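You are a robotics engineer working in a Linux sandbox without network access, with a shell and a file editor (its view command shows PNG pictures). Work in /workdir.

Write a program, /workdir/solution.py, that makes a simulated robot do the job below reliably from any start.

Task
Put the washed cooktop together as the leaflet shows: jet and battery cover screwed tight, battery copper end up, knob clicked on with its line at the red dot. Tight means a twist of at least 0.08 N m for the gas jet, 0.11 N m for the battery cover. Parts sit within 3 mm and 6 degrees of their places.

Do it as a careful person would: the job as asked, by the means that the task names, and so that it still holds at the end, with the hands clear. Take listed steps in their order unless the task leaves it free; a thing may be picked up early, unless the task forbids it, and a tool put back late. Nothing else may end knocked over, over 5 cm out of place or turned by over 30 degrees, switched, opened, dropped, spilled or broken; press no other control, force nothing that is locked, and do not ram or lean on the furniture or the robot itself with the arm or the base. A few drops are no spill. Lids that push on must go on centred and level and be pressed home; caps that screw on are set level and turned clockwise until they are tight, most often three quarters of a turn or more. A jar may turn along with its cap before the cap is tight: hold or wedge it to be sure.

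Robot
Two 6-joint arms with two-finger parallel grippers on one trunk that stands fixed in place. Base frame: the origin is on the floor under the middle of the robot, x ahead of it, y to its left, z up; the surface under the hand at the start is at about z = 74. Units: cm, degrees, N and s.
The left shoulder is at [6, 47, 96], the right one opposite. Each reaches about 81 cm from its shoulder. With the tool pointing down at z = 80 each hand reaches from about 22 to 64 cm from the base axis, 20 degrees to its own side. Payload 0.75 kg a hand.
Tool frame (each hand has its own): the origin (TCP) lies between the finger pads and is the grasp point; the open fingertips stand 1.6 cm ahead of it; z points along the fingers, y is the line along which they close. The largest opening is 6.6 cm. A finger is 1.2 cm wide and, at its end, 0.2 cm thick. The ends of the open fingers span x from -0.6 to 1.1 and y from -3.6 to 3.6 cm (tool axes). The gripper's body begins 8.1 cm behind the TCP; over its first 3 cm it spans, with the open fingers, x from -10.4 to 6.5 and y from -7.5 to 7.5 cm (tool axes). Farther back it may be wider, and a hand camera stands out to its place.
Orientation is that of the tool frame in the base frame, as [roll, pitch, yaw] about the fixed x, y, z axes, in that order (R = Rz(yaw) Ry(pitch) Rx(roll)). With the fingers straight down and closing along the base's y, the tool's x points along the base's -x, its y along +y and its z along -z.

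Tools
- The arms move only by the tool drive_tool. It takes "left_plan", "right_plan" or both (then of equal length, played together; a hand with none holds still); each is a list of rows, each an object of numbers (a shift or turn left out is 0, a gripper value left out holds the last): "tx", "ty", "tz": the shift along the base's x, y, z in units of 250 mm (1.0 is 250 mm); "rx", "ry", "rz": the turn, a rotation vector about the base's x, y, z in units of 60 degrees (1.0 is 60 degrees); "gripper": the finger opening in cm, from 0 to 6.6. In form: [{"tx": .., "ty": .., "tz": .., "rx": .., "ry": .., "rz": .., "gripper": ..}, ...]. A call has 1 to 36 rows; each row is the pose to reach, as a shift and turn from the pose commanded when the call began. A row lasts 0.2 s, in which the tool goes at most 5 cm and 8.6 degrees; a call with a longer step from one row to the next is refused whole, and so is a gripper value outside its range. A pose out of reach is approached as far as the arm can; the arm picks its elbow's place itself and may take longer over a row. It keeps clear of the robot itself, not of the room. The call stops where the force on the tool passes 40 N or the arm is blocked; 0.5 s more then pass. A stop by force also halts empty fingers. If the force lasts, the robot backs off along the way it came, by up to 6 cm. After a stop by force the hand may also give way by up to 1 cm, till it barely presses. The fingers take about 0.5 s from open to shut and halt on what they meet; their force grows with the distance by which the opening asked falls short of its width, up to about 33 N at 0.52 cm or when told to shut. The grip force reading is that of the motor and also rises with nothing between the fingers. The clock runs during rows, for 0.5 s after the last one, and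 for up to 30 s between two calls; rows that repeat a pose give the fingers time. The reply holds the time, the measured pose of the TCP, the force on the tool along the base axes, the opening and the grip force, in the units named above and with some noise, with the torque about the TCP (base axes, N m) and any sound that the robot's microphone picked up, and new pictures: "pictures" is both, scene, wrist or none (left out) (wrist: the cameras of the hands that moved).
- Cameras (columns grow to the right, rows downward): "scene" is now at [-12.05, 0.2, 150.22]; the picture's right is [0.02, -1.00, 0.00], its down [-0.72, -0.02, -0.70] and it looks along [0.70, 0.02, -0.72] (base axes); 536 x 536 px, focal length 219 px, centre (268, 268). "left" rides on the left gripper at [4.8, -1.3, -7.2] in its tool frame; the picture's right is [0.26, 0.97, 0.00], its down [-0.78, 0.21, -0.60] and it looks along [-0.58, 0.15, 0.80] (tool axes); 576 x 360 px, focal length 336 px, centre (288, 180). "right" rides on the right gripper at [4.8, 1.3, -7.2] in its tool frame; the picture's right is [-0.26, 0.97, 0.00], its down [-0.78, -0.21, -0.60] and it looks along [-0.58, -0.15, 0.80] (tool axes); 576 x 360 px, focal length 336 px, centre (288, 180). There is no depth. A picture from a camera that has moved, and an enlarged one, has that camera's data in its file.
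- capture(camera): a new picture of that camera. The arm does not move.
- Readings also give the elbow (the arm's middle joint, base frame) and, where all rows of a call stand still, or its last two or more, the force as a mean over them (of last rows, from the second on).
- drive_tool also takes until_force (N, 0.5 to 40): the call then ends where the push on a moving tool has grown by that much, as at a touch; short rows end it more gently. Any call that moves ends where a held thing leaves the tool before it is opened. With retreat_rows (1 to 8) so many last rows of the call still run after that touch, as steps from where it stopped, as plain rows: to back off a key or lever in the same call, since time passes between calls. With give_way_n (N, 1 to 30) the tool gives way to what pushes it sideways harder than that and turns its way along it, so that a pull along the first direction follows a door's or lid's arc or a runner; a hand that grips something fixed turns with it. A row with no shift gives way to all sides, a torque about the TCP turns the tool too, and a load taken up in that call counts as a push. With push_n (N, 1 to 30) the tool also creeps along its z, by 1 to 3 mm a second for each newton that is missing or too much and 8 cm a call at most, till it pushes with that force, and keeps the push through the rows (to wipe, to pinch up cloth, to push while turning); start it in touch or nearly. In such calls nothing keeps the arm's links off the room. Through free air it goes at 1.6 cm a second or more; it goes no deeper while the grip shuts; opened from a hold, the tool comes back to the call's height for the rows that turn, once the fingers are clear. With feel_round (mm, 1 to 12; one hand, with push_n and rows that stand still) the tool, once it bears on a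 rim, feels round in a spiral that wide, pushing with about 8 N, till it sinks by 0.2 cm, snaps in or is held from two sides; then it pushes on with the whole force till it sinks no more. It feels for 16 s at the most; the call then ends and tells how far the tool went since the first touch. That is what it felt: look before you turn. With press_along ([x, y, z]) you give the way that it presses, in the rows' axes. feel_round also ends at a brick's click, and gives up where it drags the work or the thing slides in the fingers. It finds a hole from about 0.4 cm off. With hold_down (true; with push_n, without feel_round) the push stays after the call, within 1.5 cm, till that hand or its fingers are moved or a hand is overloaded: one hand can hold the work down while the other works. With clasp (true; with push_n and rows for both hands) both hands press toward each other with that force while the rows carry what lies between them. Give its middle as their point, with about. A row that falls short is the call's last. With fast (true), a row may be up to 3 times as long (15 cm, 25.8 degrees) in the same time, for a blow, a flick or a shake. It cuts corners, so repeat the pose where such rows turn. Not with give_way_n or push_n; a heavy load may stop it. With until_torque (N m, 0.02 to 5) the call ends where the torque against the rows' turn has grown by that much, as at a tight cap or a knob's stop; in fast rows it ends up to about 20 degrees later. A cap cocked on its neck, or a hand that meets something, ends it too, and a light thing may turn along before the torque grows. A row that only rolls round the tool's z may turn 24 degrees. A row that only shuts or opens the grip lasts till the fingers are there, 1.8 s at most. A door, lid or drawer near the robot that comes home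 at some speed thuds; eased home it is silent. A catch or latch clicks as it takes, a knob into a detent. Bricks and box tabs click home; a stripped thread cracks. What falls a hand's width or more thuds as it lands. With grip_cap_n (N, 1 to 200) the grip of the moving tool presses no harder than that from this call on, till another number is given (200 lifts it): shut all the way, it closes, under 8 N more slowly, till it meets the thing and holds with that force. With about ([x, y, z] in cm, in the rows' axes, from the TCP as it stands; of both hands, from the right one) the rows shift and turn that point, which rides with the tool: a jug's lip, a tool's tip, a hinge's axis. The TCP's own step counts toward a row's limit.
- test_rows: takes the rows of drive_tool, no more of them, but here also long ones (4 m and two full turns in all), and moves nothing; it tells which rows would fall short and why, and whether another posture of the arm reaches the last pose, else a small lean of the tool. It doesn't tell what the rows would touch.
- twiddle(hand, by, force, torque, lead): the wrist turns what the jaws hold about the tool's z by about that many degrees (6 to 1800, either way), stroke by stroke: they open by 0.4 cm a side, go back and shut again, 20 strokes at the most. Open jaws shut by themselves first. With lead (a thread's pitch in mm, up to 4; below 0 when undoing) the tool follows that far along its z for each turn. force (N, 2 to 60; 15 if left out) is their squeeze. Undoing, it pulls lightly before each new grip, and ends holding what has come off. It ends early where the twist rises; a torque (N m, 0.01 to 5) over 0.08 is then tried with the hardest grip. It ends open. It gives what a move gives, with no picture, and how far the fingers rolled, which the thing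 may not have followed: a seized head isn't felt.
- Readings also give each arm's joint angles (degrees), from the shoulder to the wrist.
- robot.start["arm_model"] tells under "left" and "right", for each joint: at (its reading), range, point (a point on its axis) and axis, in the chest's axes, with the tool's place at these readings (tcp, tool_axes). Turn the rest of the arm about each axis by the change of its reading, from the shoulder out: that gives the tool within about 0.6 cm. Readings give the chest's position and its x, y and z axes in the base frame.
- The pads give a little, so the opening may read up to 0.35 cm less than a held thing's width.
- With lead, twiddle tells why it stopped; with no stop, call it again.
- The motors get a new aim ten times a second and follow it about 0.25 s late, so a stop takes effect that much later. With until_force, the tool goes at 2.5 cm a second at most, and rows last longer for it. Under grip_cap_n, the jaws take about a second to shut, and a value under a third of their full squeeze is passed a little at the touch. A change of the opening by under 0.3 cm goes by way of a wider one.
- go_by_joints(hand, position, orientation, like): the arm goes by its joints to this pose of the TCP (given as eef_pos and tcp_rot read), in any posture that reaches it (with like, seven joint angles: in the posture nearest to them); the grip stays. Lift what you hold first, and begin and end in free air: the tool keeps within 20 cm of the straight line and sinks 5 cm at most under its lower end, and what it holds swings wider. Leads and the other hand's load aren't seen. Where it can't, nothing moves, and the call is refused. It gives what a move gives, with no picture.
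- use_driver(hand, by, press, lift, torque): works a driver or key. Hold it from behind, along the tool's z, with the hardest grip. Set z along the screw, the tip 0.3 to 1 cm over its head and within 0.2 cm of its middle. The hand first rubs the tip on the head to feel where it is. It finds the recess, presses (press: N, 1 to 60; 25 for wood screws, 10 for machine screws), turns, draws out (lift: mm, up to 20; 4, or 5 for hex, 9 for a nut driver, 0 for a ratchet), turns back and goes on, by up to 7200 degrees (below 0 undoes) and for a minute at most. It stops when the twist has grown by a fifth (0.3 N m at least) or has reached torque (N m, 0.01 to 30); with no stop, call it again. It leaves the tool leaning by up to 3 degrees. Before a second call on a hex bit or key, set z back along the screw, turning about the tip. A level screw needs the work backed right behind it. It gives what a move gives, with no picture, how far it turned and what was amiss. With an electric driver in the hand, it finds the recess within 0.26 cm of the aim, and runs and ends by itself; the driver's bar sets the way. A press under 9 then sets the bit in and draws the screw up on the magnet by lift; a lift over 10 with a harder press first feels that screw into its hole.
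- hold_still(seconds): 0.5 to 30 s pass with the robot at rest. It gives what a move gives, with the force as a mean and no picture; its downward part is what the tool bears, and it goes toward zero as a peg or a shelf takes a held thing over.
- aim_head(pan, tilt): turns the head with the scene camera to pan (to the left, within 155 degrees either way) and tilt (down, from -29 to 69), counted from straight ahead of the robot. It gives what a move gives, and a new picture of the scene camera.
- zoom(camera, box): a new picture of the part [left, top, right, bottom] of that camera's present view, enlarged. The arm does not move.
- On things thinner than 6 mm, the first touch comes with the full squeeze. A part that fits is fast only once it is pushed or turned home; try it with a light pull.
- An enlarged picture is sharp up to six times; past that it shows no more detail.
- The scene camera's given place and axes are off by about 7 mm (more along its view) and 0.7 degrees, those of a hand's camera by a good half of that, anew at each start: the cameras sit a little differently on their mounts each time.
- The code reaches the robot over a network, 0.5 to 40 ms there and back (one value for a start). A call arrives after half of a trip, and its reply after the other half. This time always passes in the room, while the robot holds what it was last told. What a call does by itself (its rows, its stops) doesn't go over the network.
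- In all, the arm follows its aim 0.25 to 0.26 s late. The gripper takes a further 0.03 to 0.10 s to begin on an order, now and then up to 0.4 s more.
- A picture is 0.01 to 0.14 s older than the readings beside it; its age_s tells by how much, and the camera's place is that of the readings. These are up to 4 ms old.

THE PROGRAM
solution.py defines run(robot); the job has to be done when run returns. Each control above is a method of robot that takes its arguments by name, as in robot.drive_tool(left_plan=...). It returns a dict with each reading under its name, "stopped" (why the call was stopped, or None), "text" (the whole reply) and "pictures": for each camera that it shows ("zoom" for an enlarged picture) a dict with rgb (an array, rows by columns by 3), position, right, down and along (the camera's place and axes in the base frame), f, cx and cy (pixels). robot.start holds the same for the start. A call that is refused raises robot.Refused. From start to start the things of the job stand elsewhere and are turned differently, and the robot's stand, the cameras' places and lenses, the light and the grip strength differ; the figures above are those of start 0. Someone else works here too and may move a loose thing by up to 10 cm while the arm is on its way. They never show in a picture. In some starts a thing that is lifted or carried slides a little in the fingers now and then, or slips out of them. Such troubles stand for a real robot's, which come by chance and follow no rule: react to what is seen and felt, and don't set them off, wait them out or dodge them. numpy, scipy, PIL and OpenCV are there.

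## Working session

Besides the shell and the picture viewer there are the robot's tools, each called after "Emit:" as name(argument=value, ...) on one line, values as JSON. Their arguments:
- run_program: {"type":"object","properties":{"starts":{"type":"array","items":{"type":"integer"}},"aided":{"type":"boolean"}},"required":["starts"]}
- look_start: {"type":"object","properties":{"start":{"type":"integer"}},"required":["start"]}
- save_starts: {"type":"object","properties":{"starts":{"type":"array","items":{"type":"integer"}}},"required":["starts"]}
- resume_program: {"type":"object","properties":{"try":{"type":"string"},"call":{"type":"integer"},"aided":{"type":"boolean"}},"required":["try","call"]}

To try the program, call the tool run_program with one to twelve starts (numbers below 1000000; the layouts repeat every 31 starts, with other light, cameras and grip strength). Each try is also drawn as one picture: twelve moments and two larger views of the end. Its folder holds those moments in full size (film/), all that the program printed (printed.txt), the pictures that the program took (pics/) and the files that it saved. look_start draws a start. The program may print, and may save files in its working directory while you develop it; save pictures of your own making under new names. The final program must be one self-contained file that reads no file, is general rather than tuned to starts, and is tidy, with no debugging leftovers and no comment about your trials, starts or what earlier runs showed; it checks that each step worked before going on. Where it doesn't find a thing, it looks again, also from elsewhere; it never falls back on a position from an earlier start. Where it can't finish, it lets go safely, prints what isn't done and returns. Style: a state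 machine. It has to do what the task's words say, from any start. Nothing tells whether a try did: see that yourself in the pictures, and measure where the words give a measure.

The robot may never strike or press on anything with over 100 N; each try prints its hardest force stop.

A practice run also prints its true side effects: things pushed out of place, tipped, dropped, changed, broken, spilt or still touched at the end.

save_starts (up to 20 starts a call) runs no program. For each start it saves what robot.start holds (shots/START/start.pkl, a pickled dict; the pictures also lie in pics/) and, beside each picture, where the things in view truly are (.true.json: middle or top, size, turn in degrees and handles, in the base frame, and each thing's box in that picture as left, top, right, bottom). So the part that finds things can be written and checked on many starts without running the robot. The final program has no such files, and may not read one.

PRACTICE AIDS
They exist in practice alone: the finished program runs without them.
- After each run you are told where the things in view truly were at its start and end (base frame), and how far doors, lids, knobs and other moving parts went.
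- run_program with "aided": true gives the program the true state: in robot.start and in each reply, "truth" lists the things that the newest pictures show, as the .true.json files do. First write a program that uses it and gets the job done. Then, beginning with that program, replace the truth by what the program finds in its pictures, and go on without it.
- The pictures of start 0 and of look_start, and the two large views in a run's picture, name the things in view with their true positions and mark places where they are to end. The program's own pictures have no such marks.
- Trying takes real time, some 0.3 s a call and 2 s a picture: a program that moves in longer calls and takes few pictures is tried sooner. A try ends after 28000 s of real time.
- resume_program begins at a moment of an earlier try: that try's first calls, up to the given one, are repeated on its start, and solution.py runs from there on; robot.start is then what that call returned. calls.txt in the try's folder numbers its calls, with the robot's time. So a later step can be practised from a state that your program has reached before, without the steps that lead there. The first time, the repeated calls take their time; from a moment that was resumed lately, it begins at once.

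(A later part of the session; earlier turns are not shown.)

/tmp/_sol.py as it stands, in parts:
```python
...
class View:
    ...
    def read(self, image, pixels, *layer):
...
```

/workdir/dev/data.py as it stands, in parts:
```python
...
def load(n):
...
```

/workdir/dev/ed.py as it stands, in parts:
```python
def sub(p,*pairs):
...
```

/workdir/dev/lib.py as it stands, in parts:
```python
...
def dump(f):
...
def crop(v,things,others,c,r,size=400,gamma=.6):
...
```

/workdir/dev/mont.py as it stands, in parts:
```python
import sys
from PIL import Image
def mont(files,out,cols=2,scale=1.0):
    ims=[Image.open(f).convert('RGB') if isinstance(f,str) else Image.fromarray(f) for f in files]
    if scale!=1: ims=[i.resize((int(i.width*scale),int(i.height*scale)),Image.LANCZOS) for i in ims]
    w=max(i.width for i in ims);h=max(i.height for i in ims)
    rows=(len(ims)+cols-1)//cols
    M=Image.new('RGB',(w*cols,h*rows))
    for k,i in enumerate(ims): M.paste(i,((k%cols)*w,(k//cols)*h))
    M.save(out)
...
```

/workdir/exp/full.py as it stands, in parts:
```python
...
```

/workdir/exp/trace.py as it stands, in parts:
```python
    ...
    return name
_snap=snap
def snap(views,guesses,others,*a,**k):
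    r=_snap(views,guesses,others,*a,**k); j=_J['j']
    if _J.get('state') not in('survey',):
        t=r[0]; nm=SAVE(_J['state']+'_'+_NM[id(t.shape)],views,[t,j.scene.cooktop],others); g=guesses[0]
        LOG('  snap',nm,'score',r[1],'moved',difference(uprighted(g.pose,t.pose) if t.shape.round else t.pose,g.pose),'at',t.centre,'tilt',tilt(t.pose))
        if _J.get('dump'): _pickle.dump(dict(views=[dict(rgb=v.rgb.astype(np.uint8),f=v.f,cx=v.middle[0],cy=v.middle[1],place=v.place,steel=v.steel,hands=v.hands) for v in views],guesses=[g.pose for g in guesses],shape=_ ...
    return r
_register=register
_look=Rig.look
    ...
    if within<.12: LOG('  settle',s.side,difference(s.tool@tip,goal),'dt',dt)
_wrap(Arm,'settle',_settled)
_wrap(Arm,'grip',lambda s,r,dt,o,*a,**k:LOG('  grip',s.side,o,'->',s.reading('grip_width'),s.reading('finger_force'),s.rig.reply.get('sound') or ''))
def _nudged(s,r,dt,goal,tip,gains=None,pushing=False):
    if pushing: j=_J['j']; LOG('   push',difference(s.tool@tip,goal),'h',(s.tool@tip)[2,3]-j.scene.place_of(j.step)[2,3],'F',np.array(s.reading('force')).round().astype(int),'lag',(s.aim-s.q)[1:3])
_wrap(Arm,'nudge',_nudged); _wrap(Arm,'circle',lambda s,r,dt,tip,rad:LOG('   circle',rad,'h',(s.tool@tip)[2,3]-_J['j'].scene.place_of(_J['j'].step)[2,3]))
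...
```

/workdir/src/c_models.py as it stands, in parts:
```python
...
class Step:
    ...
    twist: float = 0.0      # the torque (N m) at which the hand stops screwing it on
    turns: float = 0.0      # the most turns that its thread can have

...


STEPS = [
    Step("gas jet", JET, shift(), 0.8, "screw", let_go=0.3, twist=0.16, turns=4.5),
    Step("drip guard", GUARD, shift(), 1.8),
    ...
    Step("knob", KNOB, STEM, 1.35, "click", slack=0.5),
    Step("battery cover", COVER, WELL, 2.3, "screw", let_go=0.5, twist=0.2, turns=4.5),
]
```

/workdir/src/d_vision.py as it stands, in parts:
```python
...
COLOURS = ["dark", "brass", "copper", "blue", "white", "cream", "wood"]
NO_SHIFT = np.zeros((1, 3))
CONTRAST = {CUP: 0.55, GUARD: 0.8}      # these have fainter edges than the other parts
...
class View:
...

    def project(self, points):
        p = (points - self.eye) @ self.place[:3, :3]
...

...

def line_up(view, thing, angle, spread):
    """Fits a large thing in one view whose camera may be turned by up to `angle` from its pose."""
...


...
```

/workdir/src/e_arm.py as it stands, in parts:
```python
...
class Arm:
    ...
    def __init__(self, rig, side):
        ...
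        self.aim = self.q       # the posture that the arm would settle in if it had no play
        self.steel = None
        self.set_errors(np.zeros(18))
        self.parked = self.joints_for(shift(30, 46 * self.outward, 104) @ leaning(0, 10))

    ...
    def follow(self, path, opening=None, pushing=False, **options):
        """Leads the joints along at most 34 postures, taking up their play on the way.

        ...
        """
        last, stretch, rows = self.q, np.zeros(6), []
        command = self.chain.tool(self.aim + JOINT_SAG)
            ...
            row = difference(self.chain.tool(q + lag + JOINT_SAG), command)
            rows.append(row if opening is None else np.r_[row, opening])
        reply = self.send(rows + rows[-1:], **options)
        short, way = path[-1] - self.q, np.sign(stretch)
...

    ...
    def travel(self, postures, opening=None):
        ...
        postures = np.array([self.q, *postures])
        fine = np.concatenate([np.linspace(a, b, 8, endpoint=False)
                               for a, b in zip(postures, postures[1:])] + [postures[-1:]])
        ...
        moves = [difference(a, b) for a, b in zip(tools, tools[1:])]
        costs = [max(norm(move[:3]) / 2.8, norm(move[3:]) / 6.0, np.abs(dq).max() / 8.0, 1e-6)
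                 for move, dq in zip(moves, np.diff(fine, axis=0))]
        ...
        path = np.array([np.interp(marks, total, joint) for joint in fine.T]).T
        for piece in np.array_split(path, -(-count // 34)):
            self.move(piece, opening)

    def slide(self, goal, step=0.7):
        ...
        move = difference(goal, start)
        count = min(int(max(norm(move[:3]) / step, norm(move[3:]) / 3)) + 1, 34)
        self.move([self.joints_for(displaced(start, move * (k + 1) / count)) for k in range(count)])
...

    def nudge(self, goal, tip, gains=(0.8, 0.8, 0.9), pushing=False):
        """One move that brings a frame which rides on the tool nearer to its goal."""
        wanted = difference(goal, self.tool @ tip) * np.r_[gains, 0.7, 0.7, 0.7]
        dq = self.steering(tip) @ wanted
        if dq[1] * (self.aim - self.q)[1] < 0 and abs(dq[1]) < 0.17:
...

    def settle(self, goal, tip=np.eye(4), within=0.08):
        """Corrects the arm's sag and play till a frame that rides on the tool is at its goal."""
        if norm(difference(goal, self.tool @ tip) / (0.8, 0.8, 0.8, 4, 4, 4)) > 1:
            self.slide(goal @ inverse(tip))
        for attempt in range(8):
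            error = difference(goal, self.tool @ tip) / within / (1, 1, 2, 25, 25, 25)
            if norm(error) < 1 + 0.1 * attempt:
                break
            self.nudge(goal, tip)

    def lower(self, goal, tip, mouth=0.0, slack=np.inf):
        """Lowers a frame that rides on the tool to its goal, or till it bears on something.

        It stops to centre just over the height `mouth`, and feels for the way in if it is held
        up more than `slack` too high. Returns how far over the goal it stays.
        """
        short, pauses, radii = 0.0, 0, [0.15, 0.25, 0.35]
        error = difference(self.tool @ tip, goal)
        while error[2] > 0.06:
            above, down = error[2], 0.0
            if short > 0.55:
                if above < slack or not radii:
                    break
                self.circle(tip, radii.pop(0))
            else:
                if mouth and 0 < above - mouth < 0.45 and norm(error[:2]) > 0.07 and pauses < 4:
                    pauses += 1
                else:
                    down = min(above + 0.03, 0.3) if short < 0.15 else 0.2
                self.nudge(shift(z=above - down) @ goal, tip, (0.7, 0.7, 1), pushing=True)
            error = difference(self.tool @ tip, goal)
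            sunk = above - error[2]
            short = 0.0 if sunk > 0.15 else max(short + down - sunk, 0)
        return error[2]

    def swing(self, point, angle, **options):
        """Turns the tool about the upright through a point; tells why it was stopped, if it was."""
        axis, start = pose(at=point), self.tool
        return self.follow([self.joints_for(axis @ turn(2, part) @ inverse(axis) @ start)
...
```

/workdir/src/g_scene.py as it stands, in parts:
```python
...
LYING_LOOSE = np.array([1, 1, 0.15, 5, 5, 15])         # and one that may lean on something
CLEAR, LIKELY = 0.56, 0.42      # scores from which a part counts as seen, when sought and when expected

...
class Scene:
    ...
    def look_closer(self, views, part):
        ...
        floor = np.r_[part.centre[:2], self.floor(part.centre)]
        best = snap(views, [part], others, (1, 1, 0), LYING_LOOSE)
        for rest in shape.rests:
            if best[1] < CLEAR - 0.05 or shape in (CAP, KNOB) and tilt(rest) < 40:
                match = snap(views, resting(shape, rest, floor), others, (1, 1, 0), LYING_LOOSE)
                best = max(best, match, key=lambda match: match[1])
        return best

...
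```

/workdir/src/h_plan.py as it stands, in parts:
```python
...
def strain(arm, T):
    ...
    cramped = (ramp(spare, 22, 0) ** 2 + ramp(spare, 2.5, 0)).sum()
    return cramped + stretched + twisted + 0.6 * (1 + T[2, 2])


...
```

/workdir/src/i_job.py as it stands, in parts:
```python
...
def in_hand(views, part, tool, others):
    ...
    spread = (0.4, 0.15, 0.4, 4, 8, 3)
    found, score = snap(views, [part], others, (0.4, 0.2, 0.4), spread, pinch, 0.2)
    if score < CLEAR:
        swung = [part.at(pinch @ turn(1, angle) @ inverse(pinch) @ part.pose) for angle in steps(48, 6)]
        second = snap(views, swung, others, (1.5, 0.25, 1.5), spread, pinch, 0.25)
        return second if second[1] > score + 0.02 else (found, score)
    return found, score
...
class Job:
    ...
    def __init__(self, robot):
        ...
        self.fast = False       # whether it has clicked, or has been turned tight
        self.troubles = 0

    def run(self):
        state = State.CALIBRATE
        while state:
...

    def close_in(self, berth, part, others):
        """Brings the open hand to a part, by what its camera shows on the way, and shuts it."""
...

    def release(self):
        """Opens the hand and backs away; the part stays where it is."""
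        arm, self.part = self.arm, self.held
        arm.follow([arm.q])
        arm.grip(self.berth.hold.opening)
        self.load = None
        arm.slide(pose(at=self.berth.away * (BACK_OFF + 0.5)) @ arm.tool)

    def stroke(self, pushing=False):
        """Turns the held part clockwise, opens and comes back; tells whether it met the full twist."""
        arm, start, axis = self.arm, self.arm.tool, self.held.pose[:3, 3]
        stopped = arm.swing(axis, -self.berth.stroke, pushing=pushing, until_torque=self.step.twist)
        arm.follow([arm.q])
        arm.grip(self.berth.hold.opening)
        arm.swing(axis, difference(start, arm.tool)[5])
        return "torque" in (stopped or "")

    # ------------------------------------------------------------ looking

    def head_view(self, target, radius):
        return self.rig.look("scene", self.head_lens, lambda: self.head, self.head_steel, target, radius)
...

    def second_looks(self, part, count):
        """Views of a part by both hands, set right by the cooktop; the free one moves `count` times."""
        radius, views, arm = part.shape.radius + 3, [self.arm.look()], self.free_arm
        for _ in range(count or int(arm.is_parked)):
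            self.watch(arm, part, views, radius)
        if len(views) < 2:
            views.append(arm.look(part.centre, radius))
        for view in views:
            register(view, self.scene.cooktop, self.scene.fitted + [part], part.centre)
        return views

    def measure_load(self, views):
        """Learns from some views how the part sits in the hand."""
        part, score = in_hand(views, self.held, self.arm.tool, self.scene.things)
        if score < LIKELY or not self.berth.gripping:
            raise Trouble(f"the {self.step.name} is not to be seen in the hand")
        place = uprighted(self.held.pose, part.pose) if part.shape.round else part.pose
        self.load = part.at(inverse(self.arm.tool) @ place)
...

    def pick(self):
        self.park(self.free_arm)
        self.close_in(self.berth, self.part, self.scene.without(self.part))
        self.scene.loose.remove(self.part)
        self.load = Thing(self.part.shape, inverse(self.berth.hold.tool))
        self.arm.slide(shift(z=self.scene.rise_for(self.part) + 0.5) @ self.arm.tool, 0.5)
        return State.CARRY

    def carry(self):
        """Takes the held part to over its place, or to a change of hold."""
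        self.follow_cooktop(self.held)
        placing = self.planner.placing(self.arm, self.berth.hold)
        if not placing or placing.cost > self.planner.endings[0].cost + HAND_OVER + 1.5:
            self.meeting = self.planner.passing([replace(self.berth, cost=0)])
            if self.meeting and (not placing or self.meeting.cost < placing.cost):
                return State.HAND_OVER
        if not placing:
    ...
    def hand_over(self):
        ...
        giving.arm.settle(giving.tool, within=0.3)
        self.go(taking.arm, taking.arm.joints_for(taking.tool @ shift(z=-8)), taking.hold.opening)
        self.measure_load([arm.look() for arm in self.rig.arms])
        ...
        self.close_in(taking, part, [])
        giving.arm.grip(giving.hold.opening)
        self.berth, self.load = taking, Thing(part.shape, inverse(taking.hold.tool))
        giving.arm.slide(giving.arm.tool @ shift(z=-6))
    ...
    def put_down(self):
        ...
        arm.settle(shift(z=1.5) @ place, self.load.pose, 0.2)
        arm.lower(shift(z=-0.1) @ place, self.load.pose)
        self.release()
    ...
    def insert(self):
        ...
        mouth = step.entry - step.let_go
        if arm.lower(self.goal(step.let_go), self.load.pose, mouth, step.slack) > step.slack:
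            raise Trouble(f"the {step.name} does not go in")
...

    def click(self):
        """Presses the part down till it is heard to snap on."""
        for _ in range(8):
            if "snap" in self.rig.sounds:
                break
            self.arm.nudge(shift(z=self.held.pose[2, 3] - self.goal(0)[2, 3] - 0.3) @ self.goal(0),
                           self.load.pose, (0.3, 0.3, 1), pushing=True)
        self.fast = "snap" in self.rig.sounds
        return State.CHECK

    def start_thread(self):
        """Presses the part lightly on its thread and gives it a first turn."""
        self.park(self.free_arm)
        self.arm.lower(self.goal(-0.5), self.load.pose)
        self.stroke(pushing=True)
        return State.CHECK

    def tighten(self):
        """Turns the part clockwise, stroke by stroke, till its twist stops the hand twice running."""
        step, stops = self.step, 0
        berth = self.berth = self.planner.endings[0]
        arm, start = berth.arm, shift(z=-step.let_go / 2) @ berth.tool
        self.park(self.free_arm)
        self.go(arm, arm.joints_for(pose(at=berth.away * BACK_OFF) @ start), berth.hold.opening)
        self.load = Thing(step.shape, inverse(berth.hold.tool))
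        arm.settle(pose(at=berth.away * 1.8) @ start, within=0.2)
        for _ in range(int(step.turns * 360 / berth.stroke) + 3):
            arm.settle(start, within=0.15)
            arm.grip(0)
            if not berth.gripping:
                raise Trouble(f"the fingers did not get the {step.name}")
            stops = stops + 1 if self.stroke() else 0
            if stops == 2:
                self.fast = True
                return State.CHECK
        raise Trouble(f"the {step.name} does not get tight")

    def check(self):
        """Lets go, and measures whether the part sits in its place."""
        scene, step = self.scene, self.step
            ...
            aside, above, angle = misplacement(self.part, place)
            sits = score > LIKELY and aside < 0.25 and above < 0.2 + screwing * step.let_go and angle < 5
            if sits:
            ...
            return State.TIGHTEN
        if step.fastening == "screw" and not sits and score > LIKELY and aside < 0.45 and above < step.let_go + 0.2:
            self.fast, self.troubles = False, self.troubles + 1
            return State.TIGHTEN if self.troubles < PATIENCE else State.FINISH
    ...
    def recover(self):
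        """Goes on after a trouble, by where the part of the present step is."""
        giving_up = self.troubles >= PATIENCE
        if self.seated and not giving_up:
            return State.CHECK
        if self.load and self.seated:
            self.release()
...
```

```bash
cd /workdir && grep "hand_over_sup\|HAND_OVER" runs/022_start[04]/trace.txt | cut -c10-150; cat > /tmp/v2.py <<'E'
exec(open('/workdir/dev/lib.py').read())
ims=[]
for f in sys.argv[2:]:
    D=dump('/workdir/runs/'+f+'*.pkl')
    for v in D['v']: ims.append(crop(v,[D['t'],D['g'][0]],D['o'],D['t'].centre,D['t'].shape.radius*1.3,360))
mont(ims,'/tmp/m.jpg',int(sys.argv[1]))
E
cp /tmp/v2.py dev/crops.py; python3 dev/crops.py 5 022_start0/o049 022_start0/o050 022_start4/o055 022_start4/o056  022_start4/o044 022_start4/o045 022_start7/o043 022_start7/o044
```

```text
start0/trace.txt:1050.6 HAND_OVER pan support 3
start0/trace.txt:1066.6   snap o046_hand_over_support.jpg score 0.66 moved [ 0.    0.06 -0.06  0.34  0.01  0.27] at [41.09 -1.4  98.14] tilt 
start0/trace.txt:1071.4   snap o047_hand_over_support.jpg score 0.41 moved [ 0.29  0.03  0.   -0.29 -1.04  0.65] at [41.33 -1.37 98.12] tilt 
start0/trace.txt:1073.7 HAND_OVER pan support 3
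start0/trace.txt:1084.7   snap o048_hand_over_support.jpg score 0.53 moved [ 0.13  0.18 -0.2   0.69 -0.2  -0.65] at [41.1  -1.18 97.83] tilt 
start0/trace.txt:1084.7   snap o049_hand_over_support.jpg score 0.59 moved [ 0.71  4.54 -1.6  33.23  0.09 14.85] at [40.97 -1.95 98.15] tilt 
start0/trace.txt:1091.0   snap o050_hand_over_support.jpg score 0.47 moved [-0.56  0.27 -0.   -0.61  0.25 -0.15] at [40.43 -1.64 98.16] tilt 
start4/trace.txt:1039.9 HAND_OVER pan support 3
start4/trace.txt:1054.9   snap o055_hand_over_support.jpg score 0.64 moved [ 0.1   0.11 -0.08  0.41 -0.26 -0.26] at [41.1  -1.27 97.82] tilt 
start4/trace.txt:1058.9   snap o056_hand_over_support.jpg score 0.4 moved [ 0.62  0.04  0.01  0.01  0.52 -0.27] at [41.76 -1.23 97.84] tilt 2
start4/trace.txt:1061.1 HAND_OVER pan support 3
start4/trace.txt:1072.0   snap o057_hand_over_support.jpg score 0.57 moved [ 0.25 -0.14 -0.41 -1.89 -0.56 -1.07] at [41.09 -1.19 97.82] tilt 
start4/trace.txt:1076.8   snap o058_hand_over_support.jpg score 0.26 moved [ 0.41 -0.37 -0.   -0.33 -0.21 -0.23] at [41.48 -1.53 97.82] tilt 
start4/trace.txt:1079.0 HAND_OVER pan support 3
start4/trace.txt:1089.7   snap o059_hand_over_support.jpg score 0.51 moved [-0.06 -0.3   0.14 -1.64  0.1  -0.81] at [40.77 -1.45 97.86] tilt 
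start4/trace.txt:1089.7   snap o060_hand_over_support.jpg score 0.67 moved [ 0.45  4.63 -1.25 32.29  0.83 13.57] at [40.61 -2.08 98.29] tilt 
start4/trace.txt:1097.2   snap o061_hand_over_support.jpg score 0.45 moved [ 0.01  0.29 -0.   -0.53  0.14  0.81] at [40.64 -1.77 98.29] tilt 
```

View /tmp/m.jpg

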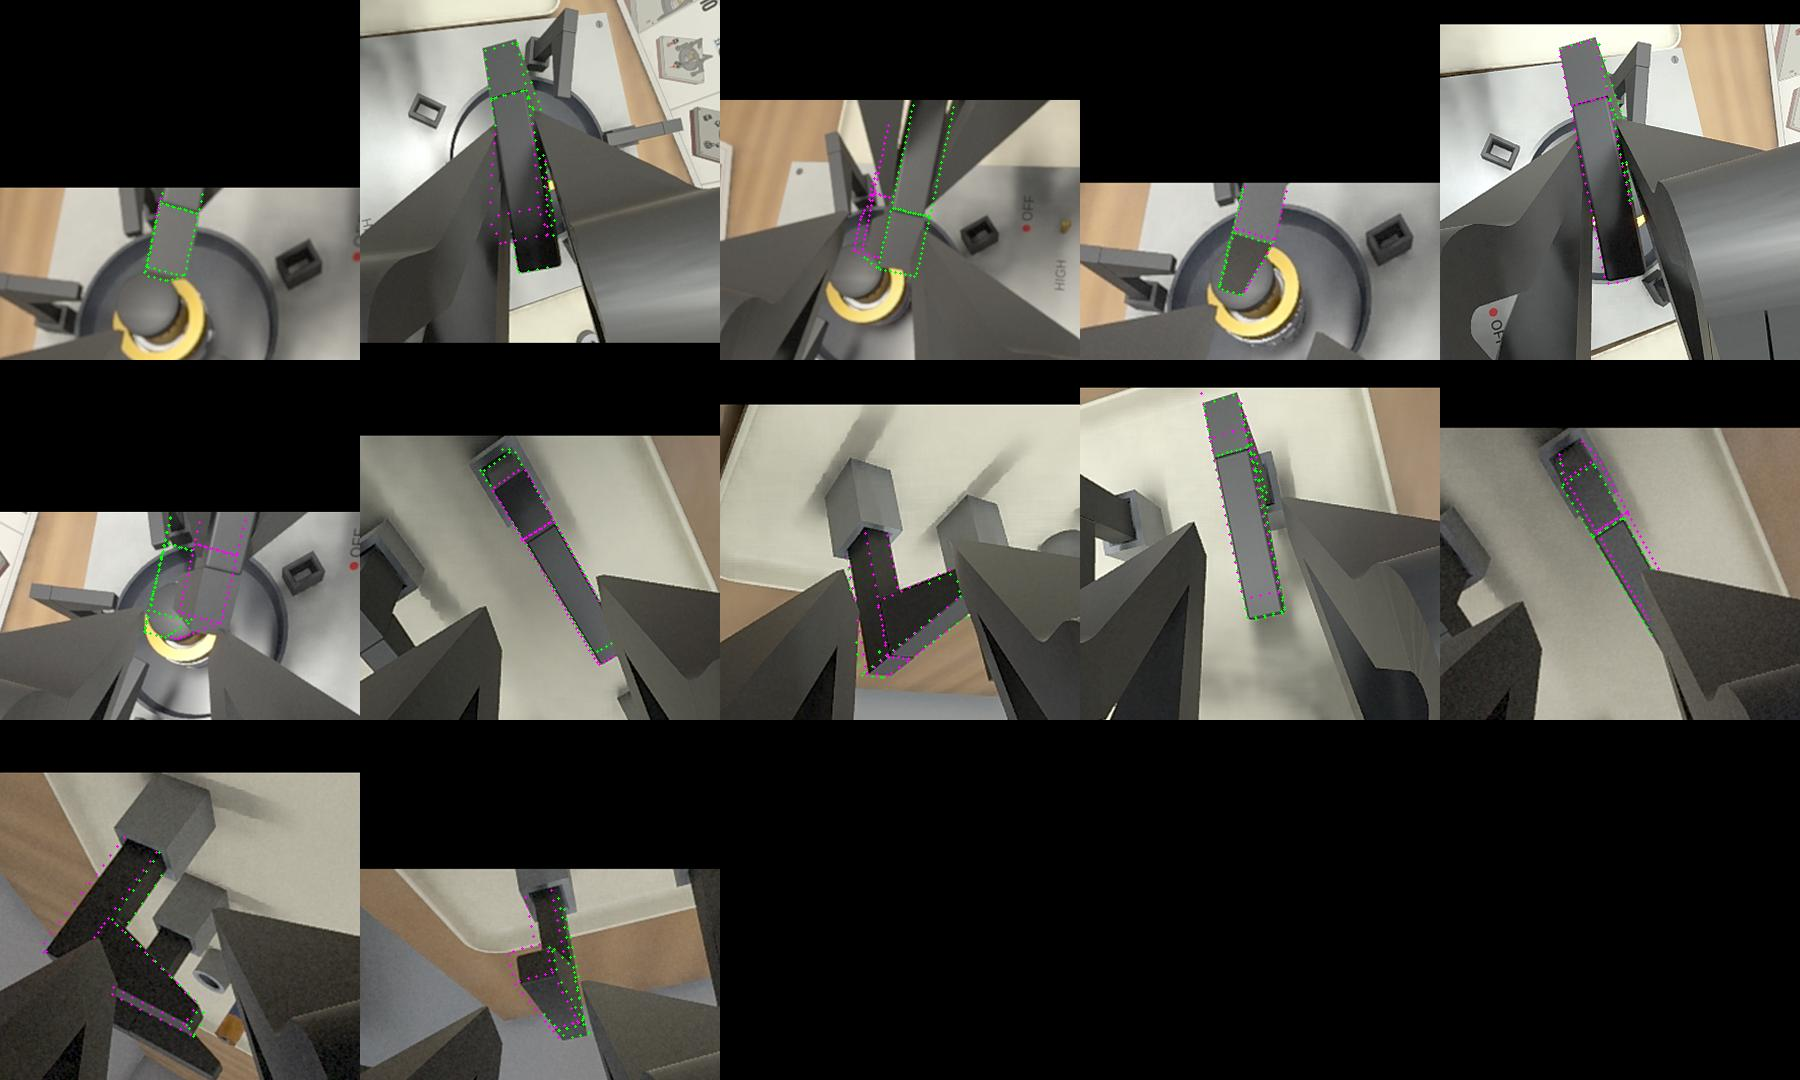

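```bash
cd /workdir && for s in 0 1 4 7; do echo start $s; grep "swing\|TIGHTEN" runs/022_start$s/trace.txt | awk '$2=="TIGHTEN"{printf "| "} $2=="swing"{printf "%d ",$3}'; echo; done; sed -n '/START_THREAD gas/,/CHOOSE drip/p' runs/022_start1/trace.txt | grep "swing\|misp\|snap" | cut -c1-140; grep -h "COOKTOP" runs/022_start*/trace.txt | cut -c1-90
```

```text
start 0
-100 | -100 -100 -100 -100 -100 -100 -100 -100 -100 -91 -1 -119 | -119 -119 -119 -120 -119 -2 -2 
start 1
-60 | -70 -70 -70 -70 -70 -69 -70 -69 -70 -70 -70 -69 -70 -70 -69 -24 -26 
start 4
-110 | -110 -110 -110 -110 -110 -110 -110 -110 -109 -37 -34 -120 | -119 -120 -119 -120 -119 -5 -3 
start 7
-70 | -70 -70 -70 -70 -69 -70 -70 -70 -69 -70 -70 -69 -70 -69 -69 -69 -69 -18 -69 -70 -69 -17 -20 -119 | -119 -120 -119 -120 -119 -8 -7 
 211.7   swing -60.07 off [ 0.1  -0.17 -0.  ] tq [ 0.21 -0.01  0.11] F [ -8.1 -11.1   2.5]
 225.9   snap o005_check_jet.jpg score 0.63 moved [-0.1   0.15  0.38  0.37  0.64 -0.  ] at [54.99 -0.11 82.11] tilt 0.3
 225.9   misplacement [0.02 0.31 0.3 ]
 246.9   swing -70.43 off [ 0.03  0.03 -0.02] tq [ 0.12 -0.38  0.12] F [-16.9  10.6   2. ]
 260.1   swing -70.69 off [-0.13  0.   -0.03] tq [ 0.   -0.34  0.19] F [-16.   11.2   2.7]
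 272.8   swing -70.56 off [-0.1  -0.15 -0.03] tq [-0.11 -0.34  0.25] F [-12.9   9.5   3.2]
 286.3   swing -70.18 off [-0.05 -0.09 -0.02] tq [-0.09 -0.34  0.16] F [-14.   10.    4.9]
 300.2   swing -70.14 off [-0.1  -0.16 -0.03] tq [0.02 0.   0.11] F [-3.2  1.5  3.3]
 315.1   swing -69.75 off [-0.02 -0.06 -0.04] tq [-0.16 -0.26  0.23] F [-12.3   7.4   0.5]
 327.4   swing -70.35 off [-0.12 -0.14 -0.  ] tq [ 0.13 -0.33  0.19] F [-15.4   9.9   2.2]
 341.6   swing -69.87 off [ 0.05  0.07 -0.  ] tq [-0.01 -0.3   0.14] F [-15.2  10.2   3.8]
 354.4   swing -70.5 off [-0.12 -0.09 -0.01] tq [ 0.04 -0.42  0.15] F [-13.    7.9   2. ]
 366.2   swing -70.42 off [-0.15 -0.19 -0.02] tq [-0.05 -0.42  0.16] F [-16.   11.1   2.3]
 379.1   swing -70.28 off [-0.15 -0.19 -0.  ] tq [-0.1  -0.38  0.14] F [-11.9   7.7   2.1]
 392.5   swing -69.5 off [-0.01 -0.03  0.  ] tq [-0.14 -0.26  0.19] F [-10.8   6.6   2.7]
 404.7   swing -70.17 off [-0.1  -0.06  0.  ] tq [-0.04 -0.31  0.17] F [-14.6   9.2   0.8]
 417.8   swing -70.23 off [ 0.01 -0.04  0.02] tq [-0.02 -0.31  0.16] F [-16.9  13.5   3.6]
 431.8   swing -69.38 off [-0.08 -0.14 -0.01] tq [-0.12 -0.22  0.3 ] F [-11.3   8.2   3.4]
 442.3   swing -24.7 off [ 0.11 -0.08  0.04] tq [-0.38 -0.19 -0.19] F [-5.5  8.4 -0.1]
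 453.3   swing -26.73 off [-0.02 -0.06  0.02] tq [-0.24 -0.29 -0.13] F [-4.8  7.7 -0.7]
 465.5   snap o006_check_jet.jpg score 0.67 moved [-0.23  0.17 -1.06  0.14  1.75 -0.02] at [55.01 -0.09 81.8 ] tilt 0.87
 465.5   misplacement [0.01 0.   0.87]
 546.8   COOKTOP moved [-0.09 -0.13  0.    0.   -0.   -0.19] o006_cooktop.jpg
```

```bash
cd /workdir && cat > /tmp/e.py <<'E'
exec(open('/workdir/dev/ed.py').read())
import re
def cut(p,a,b,new):
    p='/workdir/'+p; s=open(p).read(); i=s.index(a); j=s.index(b,i); open(p,'w').write(s[:i]+new+s[j:])
sub('src/d_vision.py',
('''def line_up(''','''def confirm(views, thing, others, reach, spread, frame=None):
    """As `snap`, for a thing whose pose is nearly known: a shift needs good evidence."""
    near, far = (snap(views, [thing], others, limits, spread, frame, FINE) for limits in ((0, 0, 0), reach))
    return far if far[1] > near[1] + 0.05 else near


def line_up('''),
('''NO_SHIFT = np''','''FINE = 0.2      # the step of a close search
NO_SHIFT = np'''),
('''    def project(self''','''    def carry(self, move):
        """Moves the view along with a thing in it that has moved since."""
        self.place, self.body = move @ self.place, [thing.at(move @ thing.pose) for thing in self.body]

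    def project(self'''))
sub('src/g_scene.py',
("CLEAR, LIKELY = 0.56, 0.42      # scores from which a part counts as seen, when sought and when expected",
 "CLEAR, LIKELY, FAINT = 0.56, 0.42, 0.33     # scores that tell a part: sought, expected, just seen"),
('''        best = snap(views, [part], others, (1, 1, 0), LYING_LOOSE)
        for rest in shape.rests:
            if best[1] < CLEAR - 0.05 or shape in (CAP, KNOB) and tilt(rest) < 40:
                match = snap(views, resting(shape, rest, floor), others, (1, 1, 0), LYING_LOOSE)
                best = max(best, match, key=lambda match: match[1])
''','''        best = confirm(views, part, others, (1, 1, 0), LYING_LOOSE)
        for rest in shape.rests:
            if best[1] < CLEAR - 0.05 or shape in (CAP, KNOB) and tilt(rest) < 40:
                rough, _ = snap(views, resting(shape, rest, floor), others, (1, 1, 0), LYING_LOOSE)
                match = confirm(views, rough, others, (0.6, 0.6, 0), LYING_LOOSE)
                best = max(best, match, key=lambda match: match[1])
'''))
sub('src/h_plan.py',
('''    return cramped + stretched + twisted + 0.6 * (1 + T[2, 2])
''','''    tried = sum(0.7 * ramp(norm(T[:3, :3] - other[:3, :3]).sum(), 1.2, 0)
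                for other in arm.shunned if norm(T[:3, 3] - other[:3, 3]) < 8)
    return cramped + stretched + twisted + tried + 0.6 * (1 + T[2, 2])
'''))
sub('src/c_models.py',("twist=0.16, turns=4.5","twist=0.15, turns=3"),("twist=0.2, turns=4.5","twist=0.2, turns=2"),
("# the most turns that its thread can have","# how many turns its thread has"))
sub('src/e_arm.py',
("        self.steel = None\n","        self.steel = None\n        self.shunned = []       # tool poses in which the present step has had trouble\n"),
("at most 34 postures","at most 28 postures"),
("last, stretch, rows = self.q, np.zeros(6), []","last, stretch, rows = self.q, np.zeros(6), [np.zeros(6)]"),
('''            rows.append(row if opening is None else np.r_[row, opening])
''','''            count = int(norm((row - rows[-1]) / (4.9, 4.9, 4.9, 8.4, 8.4, 8.4)) * 0.9) + 1
            rows += list(np.linspace(rows[-1], row, count + 1)[1:])
        rows = [row if opening is None else np.r_[row, opening] for row in rows[1:]]
'''),
("count = int(norm((row - rows[-1]) / (4.9, 4.9, 4.9, 8.4, 8.4, 8.4)) * 0.9) + 1","count = int(max(norm((row - rows[-1]).reshape(2, 3)) / (4.9, 8.4))) + 1"),
("np.linspace(a, b, 8, endpoint=False)","np.linspace(a, b, 16, endpoint=False)"),
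("norm(move[3:]) / 6.0","norm(move[3:]) / 5.5"),
("-(-count // 34)","-(-count // 28)"),("+ 1, 34)","+ 1, 28)"),
('''    def nudge(self, goal, tip, gains=(0.8, 0.8, 0.9), pushing=False):
        """One move that brings a frame which rides on the tool nearer to its goal."""
        wanted = difference(goal, self.tool @ tip) * np.r_[gains, 0.7, 0.7, 0.7]
''','''    def nudge(self, wanted, tip, pushing=False):
        """Makes a small shift and turn of a frame that rides on the tool."""
'''))
cut('src/e_arm.py','    def settle(','    def swing(','''    def settle(self, goal, tip=np.eye(4), within=0.08):
        """Corrects the arm's sag and play till a frame that rides on the tool is at its goal."""
        if norm(difference(goal, self.tool @ tip) / (0.8, 0.8, 0.8, 4, 4, 4)) > 1:
            self.slide(goal @ inverse(tip))
        asked, start = np.zeros(3), self.tool @ tip
        for attempt in range(8):
            error = difference(goal, self.tool @ tip)
            held_up = norm(asked - difference(self.tool @ tip, start)[:3]) > 1.3
            if held_up or norm(error / (1, 1, 2, 25, 25, 25)) < within * (1 + 0.1 * attempt):
                break
            self.nudge(0.8 * error, tip)
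            asked += 0.8 * error[:3]

    def advance(self, goal, tip=np.eye(4), away=UP, mouth=0.0, slack=np.inf):
        """Takes a frame that rides on the tool along a line to its goal, or till it bears on something.

        It stops to centre just before the distance `mouth`, and feels for the way in if it is held
        up by more than `slack`. Returns how far from the goal it stays.
        """
        short, pauses, radii = 0.0, 0, [0.15, 0.25, 0.35]
        while True:
            error = difference(goal, self.tool @ tip)
            left, step = -error[:3] @ away, 0.0
            error[:3] += left * away
            if left < 0.06 or short > 0.55 and (left < slack or not radii):
                return left
            if short > 0.55:
                self.circle(tip, radii.pop(0))
            else:
                if 0 < left - mouth < 0.45 and norm(error[:3]) > 0.07 and pauses < 4 * bool(mouth):
                    pauses += 1
                else:
                    step = 0.2 if short > 0.15 else min(left + 0.03, 0.5 if left - mouth > 1.5 else 0.3)
                self.nudge(0.7 * error - np.r_[step * away, 0, 0, 0], tip, pushing=True)
            gained = left - difference(self.tool @ tip, goal)[:3] @ away
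            short = 0.0 if gained > 0.15 else max(short + step - gained, 0)

''')
cut('src/i_job.py','    def close_in(','    def release(','''    def approach(self, berth):
        """Brings the open hand to where it begins to close in."""
        arm, back = berth.arm, pose(at=berth.away * BACK_OFF) @ berth.tool
        self.go(arm, arm.joints_for(back), berth.hold.opening)
        arm.settle(back, within=0.2)

    def close_in(self, berth):
        """Takes the open hand the rest of the way and shuts it; if that fails, it backs off."""
        arm = berth.arm
        try:
            arm.settle(pose(at=berth.away * (BACK_OFF - 0.3)) @ berth.tool, within=0.2)
            if arm.advance(berth.tool, away=berth.away) > 0.3:
                raise Trouble(f"the fingers meet something on their way to the {self.step.name}")
            arm.settle(berth.tool, within=0.12)
            self.grasp(berth)
        except Trouble:
            self.back_off(berth)
            raise

    def grasp(self, berth):
        berth.arm.grip(0)
        if not berth.gripping:
            raise Trouble(f"the fingers did not get the {self.step.name}")

    def back_off(self, berth):
        arm = berth.arm
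        arm.follow([arm.q])
        arm.grip(berth.hold.opening)
        arm.slide(pose(at=berth.away * (BACK_OFF + 0.5)) @ arm.tool)

''')
cut('src/i_job.py','    def release(','    # ------------------------------------------------------------ looking\n','''    def release(self):
        """Opens the hand and backs away; the part stays where it is."""
        self.part, self.load = self.held, None
        self.back_off(self.berth)

    def stroke(self, twist, pressing):
        """Turns the held part clockwise, opens and comes back; tells whether the twist stopped it."""
        arm = self.arm
        if pressing:
            arm.advance(self.goal(-0.5), self.load.pose)
        start, axis = arm.tool, self.held.pose[:3, 3]
        stopped = arm.swing(axis, -self.berth.stroke, pushing=pressing, until_torque=twist)
        angle = difference(start, arm.tool)[5]
        self.turns += angle / 360
        arm.follow([arm.q])
        arm.grip(self.berth.hold.opening)
        arm.swing(axis, angle)
        return "torque" in (stopped or "")

''')
cut('src/i_job.py','    def second_looks(','    def measure_load(','''    def second_looks(self, part, count):
        """Views of a part by both hands, set right by the cooktop; the free one moves `count` times."""
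        radius, views, tools, arm = part.shape.radius + 3, [self.arm.look()], [], self.free_arm
        for _ in range(count or int(arm.is_parked)):
            self.watch(arm, part, views, radius)
            tools += [self.arm.tool] * (len(views) - 1 - len(tools))
        if tools:
            views[0] = self.arm.look()
        else:
            views.append(arm.look(part.centre, radius))
        for view in views:
            register(view, self.scene.cooktop, self.scene.fitted + [part], part.centre)
        for view, tool in zip(views[1:], tools if self.load else []):
            view.carry(self.arm.tool @ inverse(tool))
        return views

''')
cut('src/i_job.py','    def pick(','    def carry(','''    def pick(self):
        """Looks whether the part is still there, takes it and lifts it."""
        part, arm = self.part, self.arm
        self.park(self.free_arm)
        self.approach(self.berth)
        seen, score = confirm([arm.look()], part, self.scene.without(part), (0.6, 0.6, 0), JUST_SEEN)
        if score < FAINT:
            raise Trouble(f"the {self.step.name} is not where it was")
        place = uprighted(part.pose, seen.pose) if part.shape.round else seen.pose
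        self.close_in(replace(self.berth, tool=place @ inverse(part.pose) @ self.berth.tool))
        self.scene.loose.remove(part)
        self.load = Thing(part.shape, inverse(self.berth.hold.tool))
        arm.slide(shift(z=self.scene.rise_for(part) + 0.5) @ arm.tool, 0.5)
        return State.CARRY

''')
cut('src/i_job.py','        self.go(taking.arm, taking','        giving.arm.grip(','''        self.measure_load(self.second_looks(self.held, 2))
        planned = taking.tool @ inverse(taking.hold.tool)
        for move in (self.approach, self.close_in):
            part = self.held
            place = uprighted(planned, part.pose) if part.shape.round else part.pose
            move(replace(taking, tool=place @ taking.hold.tool))
''')
cut('src/i_job.py','    def click(','    def check(','''    def click(self):
        """Presses the part down till it is heard to snap on."""
        for _ in range(6):
            if "snap" not in self.rig.sounds:
                self.arm.nudge(np.r_[-0.25 * UP, 0, 0, 0], self.load.pose, pushing=True)
        self.fast = "snap" in self.rig.sounds
        return State.CHECK

    def start_thread(self):
        """Presses the part lightly on its thread and gives it a first turn."""
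        self.park(self.free_arm)
        self.turns = 0.0
        self.stroke(self.step.twist, pressing=True)
        return State.CHECK

    def tighten(self):
        """Turns the part clockwise, stroke by stroke, till its twist stops the hand twice running.

        A stop before the thread can have run out comes from the arm's own friction. With a weak
        grip the fingers slip on the tight part instead; then the strokes end by their number.
        """
        step, stops, twist = self.step, 0, self.step.twist
        ending = self.planner.endings[0]
        berth = self.berth = replace(ending, tool=shift(z=-step.let_go / 2) @ ending.tool)
        self.park(self.free_arm)
        self.approach(berth)
        self.close_in(berth)
        self.load = Thing(step.shape, inverse(berth.hold.tool))
        while True:
            stopped = self.stroke(twist, pressing=self.turns == 0)
            early = self.turns < 0.85 * step.turns
            twist, stops = twist + 0.04 * (stopped and early), (stops + 1) * (stopped and not early)
            if stops == 2 or self.turns > step.turns + 1.6:
                self.fast = True
                return State.CHECK
            berth.arm.settle(berth.tool, within=0.15)
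            self.grasp(berth)

''')
sub('src/i_job.py',
("found, score = snap(views, [part], others, (0.4, 0.2, 0.4), spread, pinch, 0.2)","found, score = confirm(views, part, others, (0.6, 0.2, 0.6), spread, pinch)"),
('''        second = snap(views, swung, others, (1.5, 0.25, 1.5), spread, pinch, 0.25)
        return second if second[1] > score + 0.02''','''        second = snap(views, swung, others, (1.5, 0.25, 1.5), spread, pinch, 0.25)
        return second if second[1] > score + 0.04'''),
("if score < LIKELY or not self.berth.gripping","if score < FAINT or not self.berth.gripping"),
("arm.lower(shift(z=-0.1) @ place","arm.advance(shift(z=-0.1) @ place"),
("arm.lower(self.goal(step.let_go), self.load.pose, mouth, step.slack)","arm.advance(self.goal(step.let_go), self.load.pose, UP, mouth, step.slack)"),
("        self.troubles = 0\n\n    def run","        self.turns = 0.0        # how far it has been screwed on\n        self.troubles = 0\n\n    def run"),
("sits = score > LIKELY and","sits = score > FAINT and"),
("not sits and score > LIKELY and","not sits and score > FAINT and"),
("self.fast, self.troubles = False, self.troubles + 1","self.fast, self.turns, self.troubles = False, 0.0, self.troubles + 1"),
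('''            self.troubles = 0
            return State.CHOOSE''','''            self.troubles = 0
            for arm in self.rig.arms:
                arm.shunned.clear()
            return State.CHOOSE'''),
('''        giving_up = self.troubles >= PATIENCE
''','''        giving_up = self.troubles >= PATIENCE
        for arm in self.rig.arms:
            arm.shunned.append(arm.tool)
'''),
("self.berth, self.load = taking, Thing(part.shape, inverse(taking.hold.tool))","self.berth, self.load = taking, Thing(part.shape, inverse(taking.hold.tool))"))
sub('src/g_scene.py',("CLEAR, LIKELY, FAINT =","JUST_SEEN = np.array([0.12, 0.12, 0.05, 1, 1, 1.5])     # and one that was measured a moment ago\nCLEAR, LIKELY, FAINT ="))
sub('exp/trace.py',
('''def _nudged(s,r,dt,goal,tip,gains=None,pushing=False):
    if pushing: j=_J['j']; LOG('   push',difference(s.tool@tip,goal),'h',(s.tool@tip)[2,3]-j.scene.place_of(j.step)[2,3],''','''def _nudged(s,r,dt,w,tip,pushing=False):
    if pushing: j=_J['j']; LOG('   push',w,'h',(s.tool@tip)[2,3]-j.scene.place_of(j.step)[2,3],'''),
('''_snap=snap
def snap(views,guesses,others,*a,**k):
    r=_snap(views,guesses,others,*a,**k); j=_J['j']
    if _J.get('state') not in('survey',):
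''','''_snap=snap; _confirm=confirm
def confirm(views,g,others,*a,**k):
    _J['in']=1; r=_confirm(views,g,others,*a,**k); _J['in']=0; _seen(views,[g],others,r); return r
def snap(views,guesses,others,*a,**k):
    r=_snap(views,guesses,others,*a,**k)
    if not _J.get('in') and _J['state']!='choose': _seen(views,guesses,others,r)
    return r
def _seen(views,guesses,others,r):
    j=_J['j']
    if _J.get('state') not in('survey',):
'''),
("open(nm[:-4]+'.pkl','wb'))\n    return r\n","open(nm[:-4]+'.pkl','wb'))\n"),
("_wrap(Arm,'settle',_settled)","_wrap(Arm,'settle',_settled)\n_wrap(Arm,'advance',lambda s,r,dt,*a,**k:LOG('  advance left',r,'dt',dt))"))
E
python3 /tmp/e.py && ./build.sh exp/trace.py exp/full.py && cat > dev/lint.py <<'E'
import ast,builtins,sys
src=open('/workdir/solution.py').read(); t=ast.parse(src)
defined=set(dir(builtins))|{'__name__'}
for n in ast.walk(t):
    if isinstance(n,(ast.FunctionDef,ast.ClassDef)): defined.add(n.name)
    if isinstance(n,ast.Name) and isinstance(n.ctx,ast.Store): defined.add(n.id)
    if isinstance(n,ast.arg): defined.add(n.arg)
    if isinstance(n,ast.alias): defined.add((n.asname or n.name).split('.')[0])
    if isinstance(n,ast.ExceptHandler): defined.add(n.name)
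used={n.id for n in ast.walk(t) if isinstance(n,ast.Name) and isinstance(n.ctx,ast.Load)}
attrs={n.attr for n in ast.walk(t) if isinstance(n,ast.Attribute) and isinstance(n.ctx,ast.Load)}
print('undefined',used-defined)
funcs={n.name for n in ast.walk(t) if isinstance(n,(ast.FunctionDef,ast.ClassDef))}
top={x.id for n in t.body if isinstance(n,ast.Assign) for tg in n.targets for x in ast.walk(tg) if isinstance(x,ast.Name)}
print('unused',sorted(x for x in (funcs|top)-used-attrs if not x.startswith('_')))
sattr={n.attr for n in ast.walk(t) if isinstance(n,ast.Attribute) and isinstance(n.ctx,ast.Store)}|funcs|{n.target.id for n in ast.walk(t) if isinstance(n,ast.AnnAssign)}
print('self attrs missing',{n.attr for n in ast.walk(t) if isinstance(n,ast.Attribute) and isinstance(n.value,ast.Name) and n.value.id in('self','arm','berth','scene','step')}-sattr)
E
python3 dev/lint.py
```

```text
2214 solution.py
undefined set()
unused ['align', 'check', 'choose', 'click', 'finish', 'hand_over', 'insert', 'put_down', 'recover', 'start_thread', 'survey', 'tighten', 'wrapped']
self attrs missing set()
```

```bash
cd /workdir; ls; wc -l src/*.py; cat build.sh
```

```text
build.sh
dev
exp
pics
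runs
shots
solution.py
src
start0
tab.py
  108 src/a_math.py
  186 src/b_shapes.py
  127 src/c_models.py
  297 src/d_vision.py
  304 src/e_arm.py
   49 src/f_calib.py
  188 src/g_scene.py
  356 src/h_plan.py
  499 src/i_job.py
 2114 total
#!/bin/bash
cd /workdir; cat src/*.py "$@" > solution.py; python3 -c "import ast;ast.parse(open('/workdir/solution.py').read())"; wc -l solution.py
```

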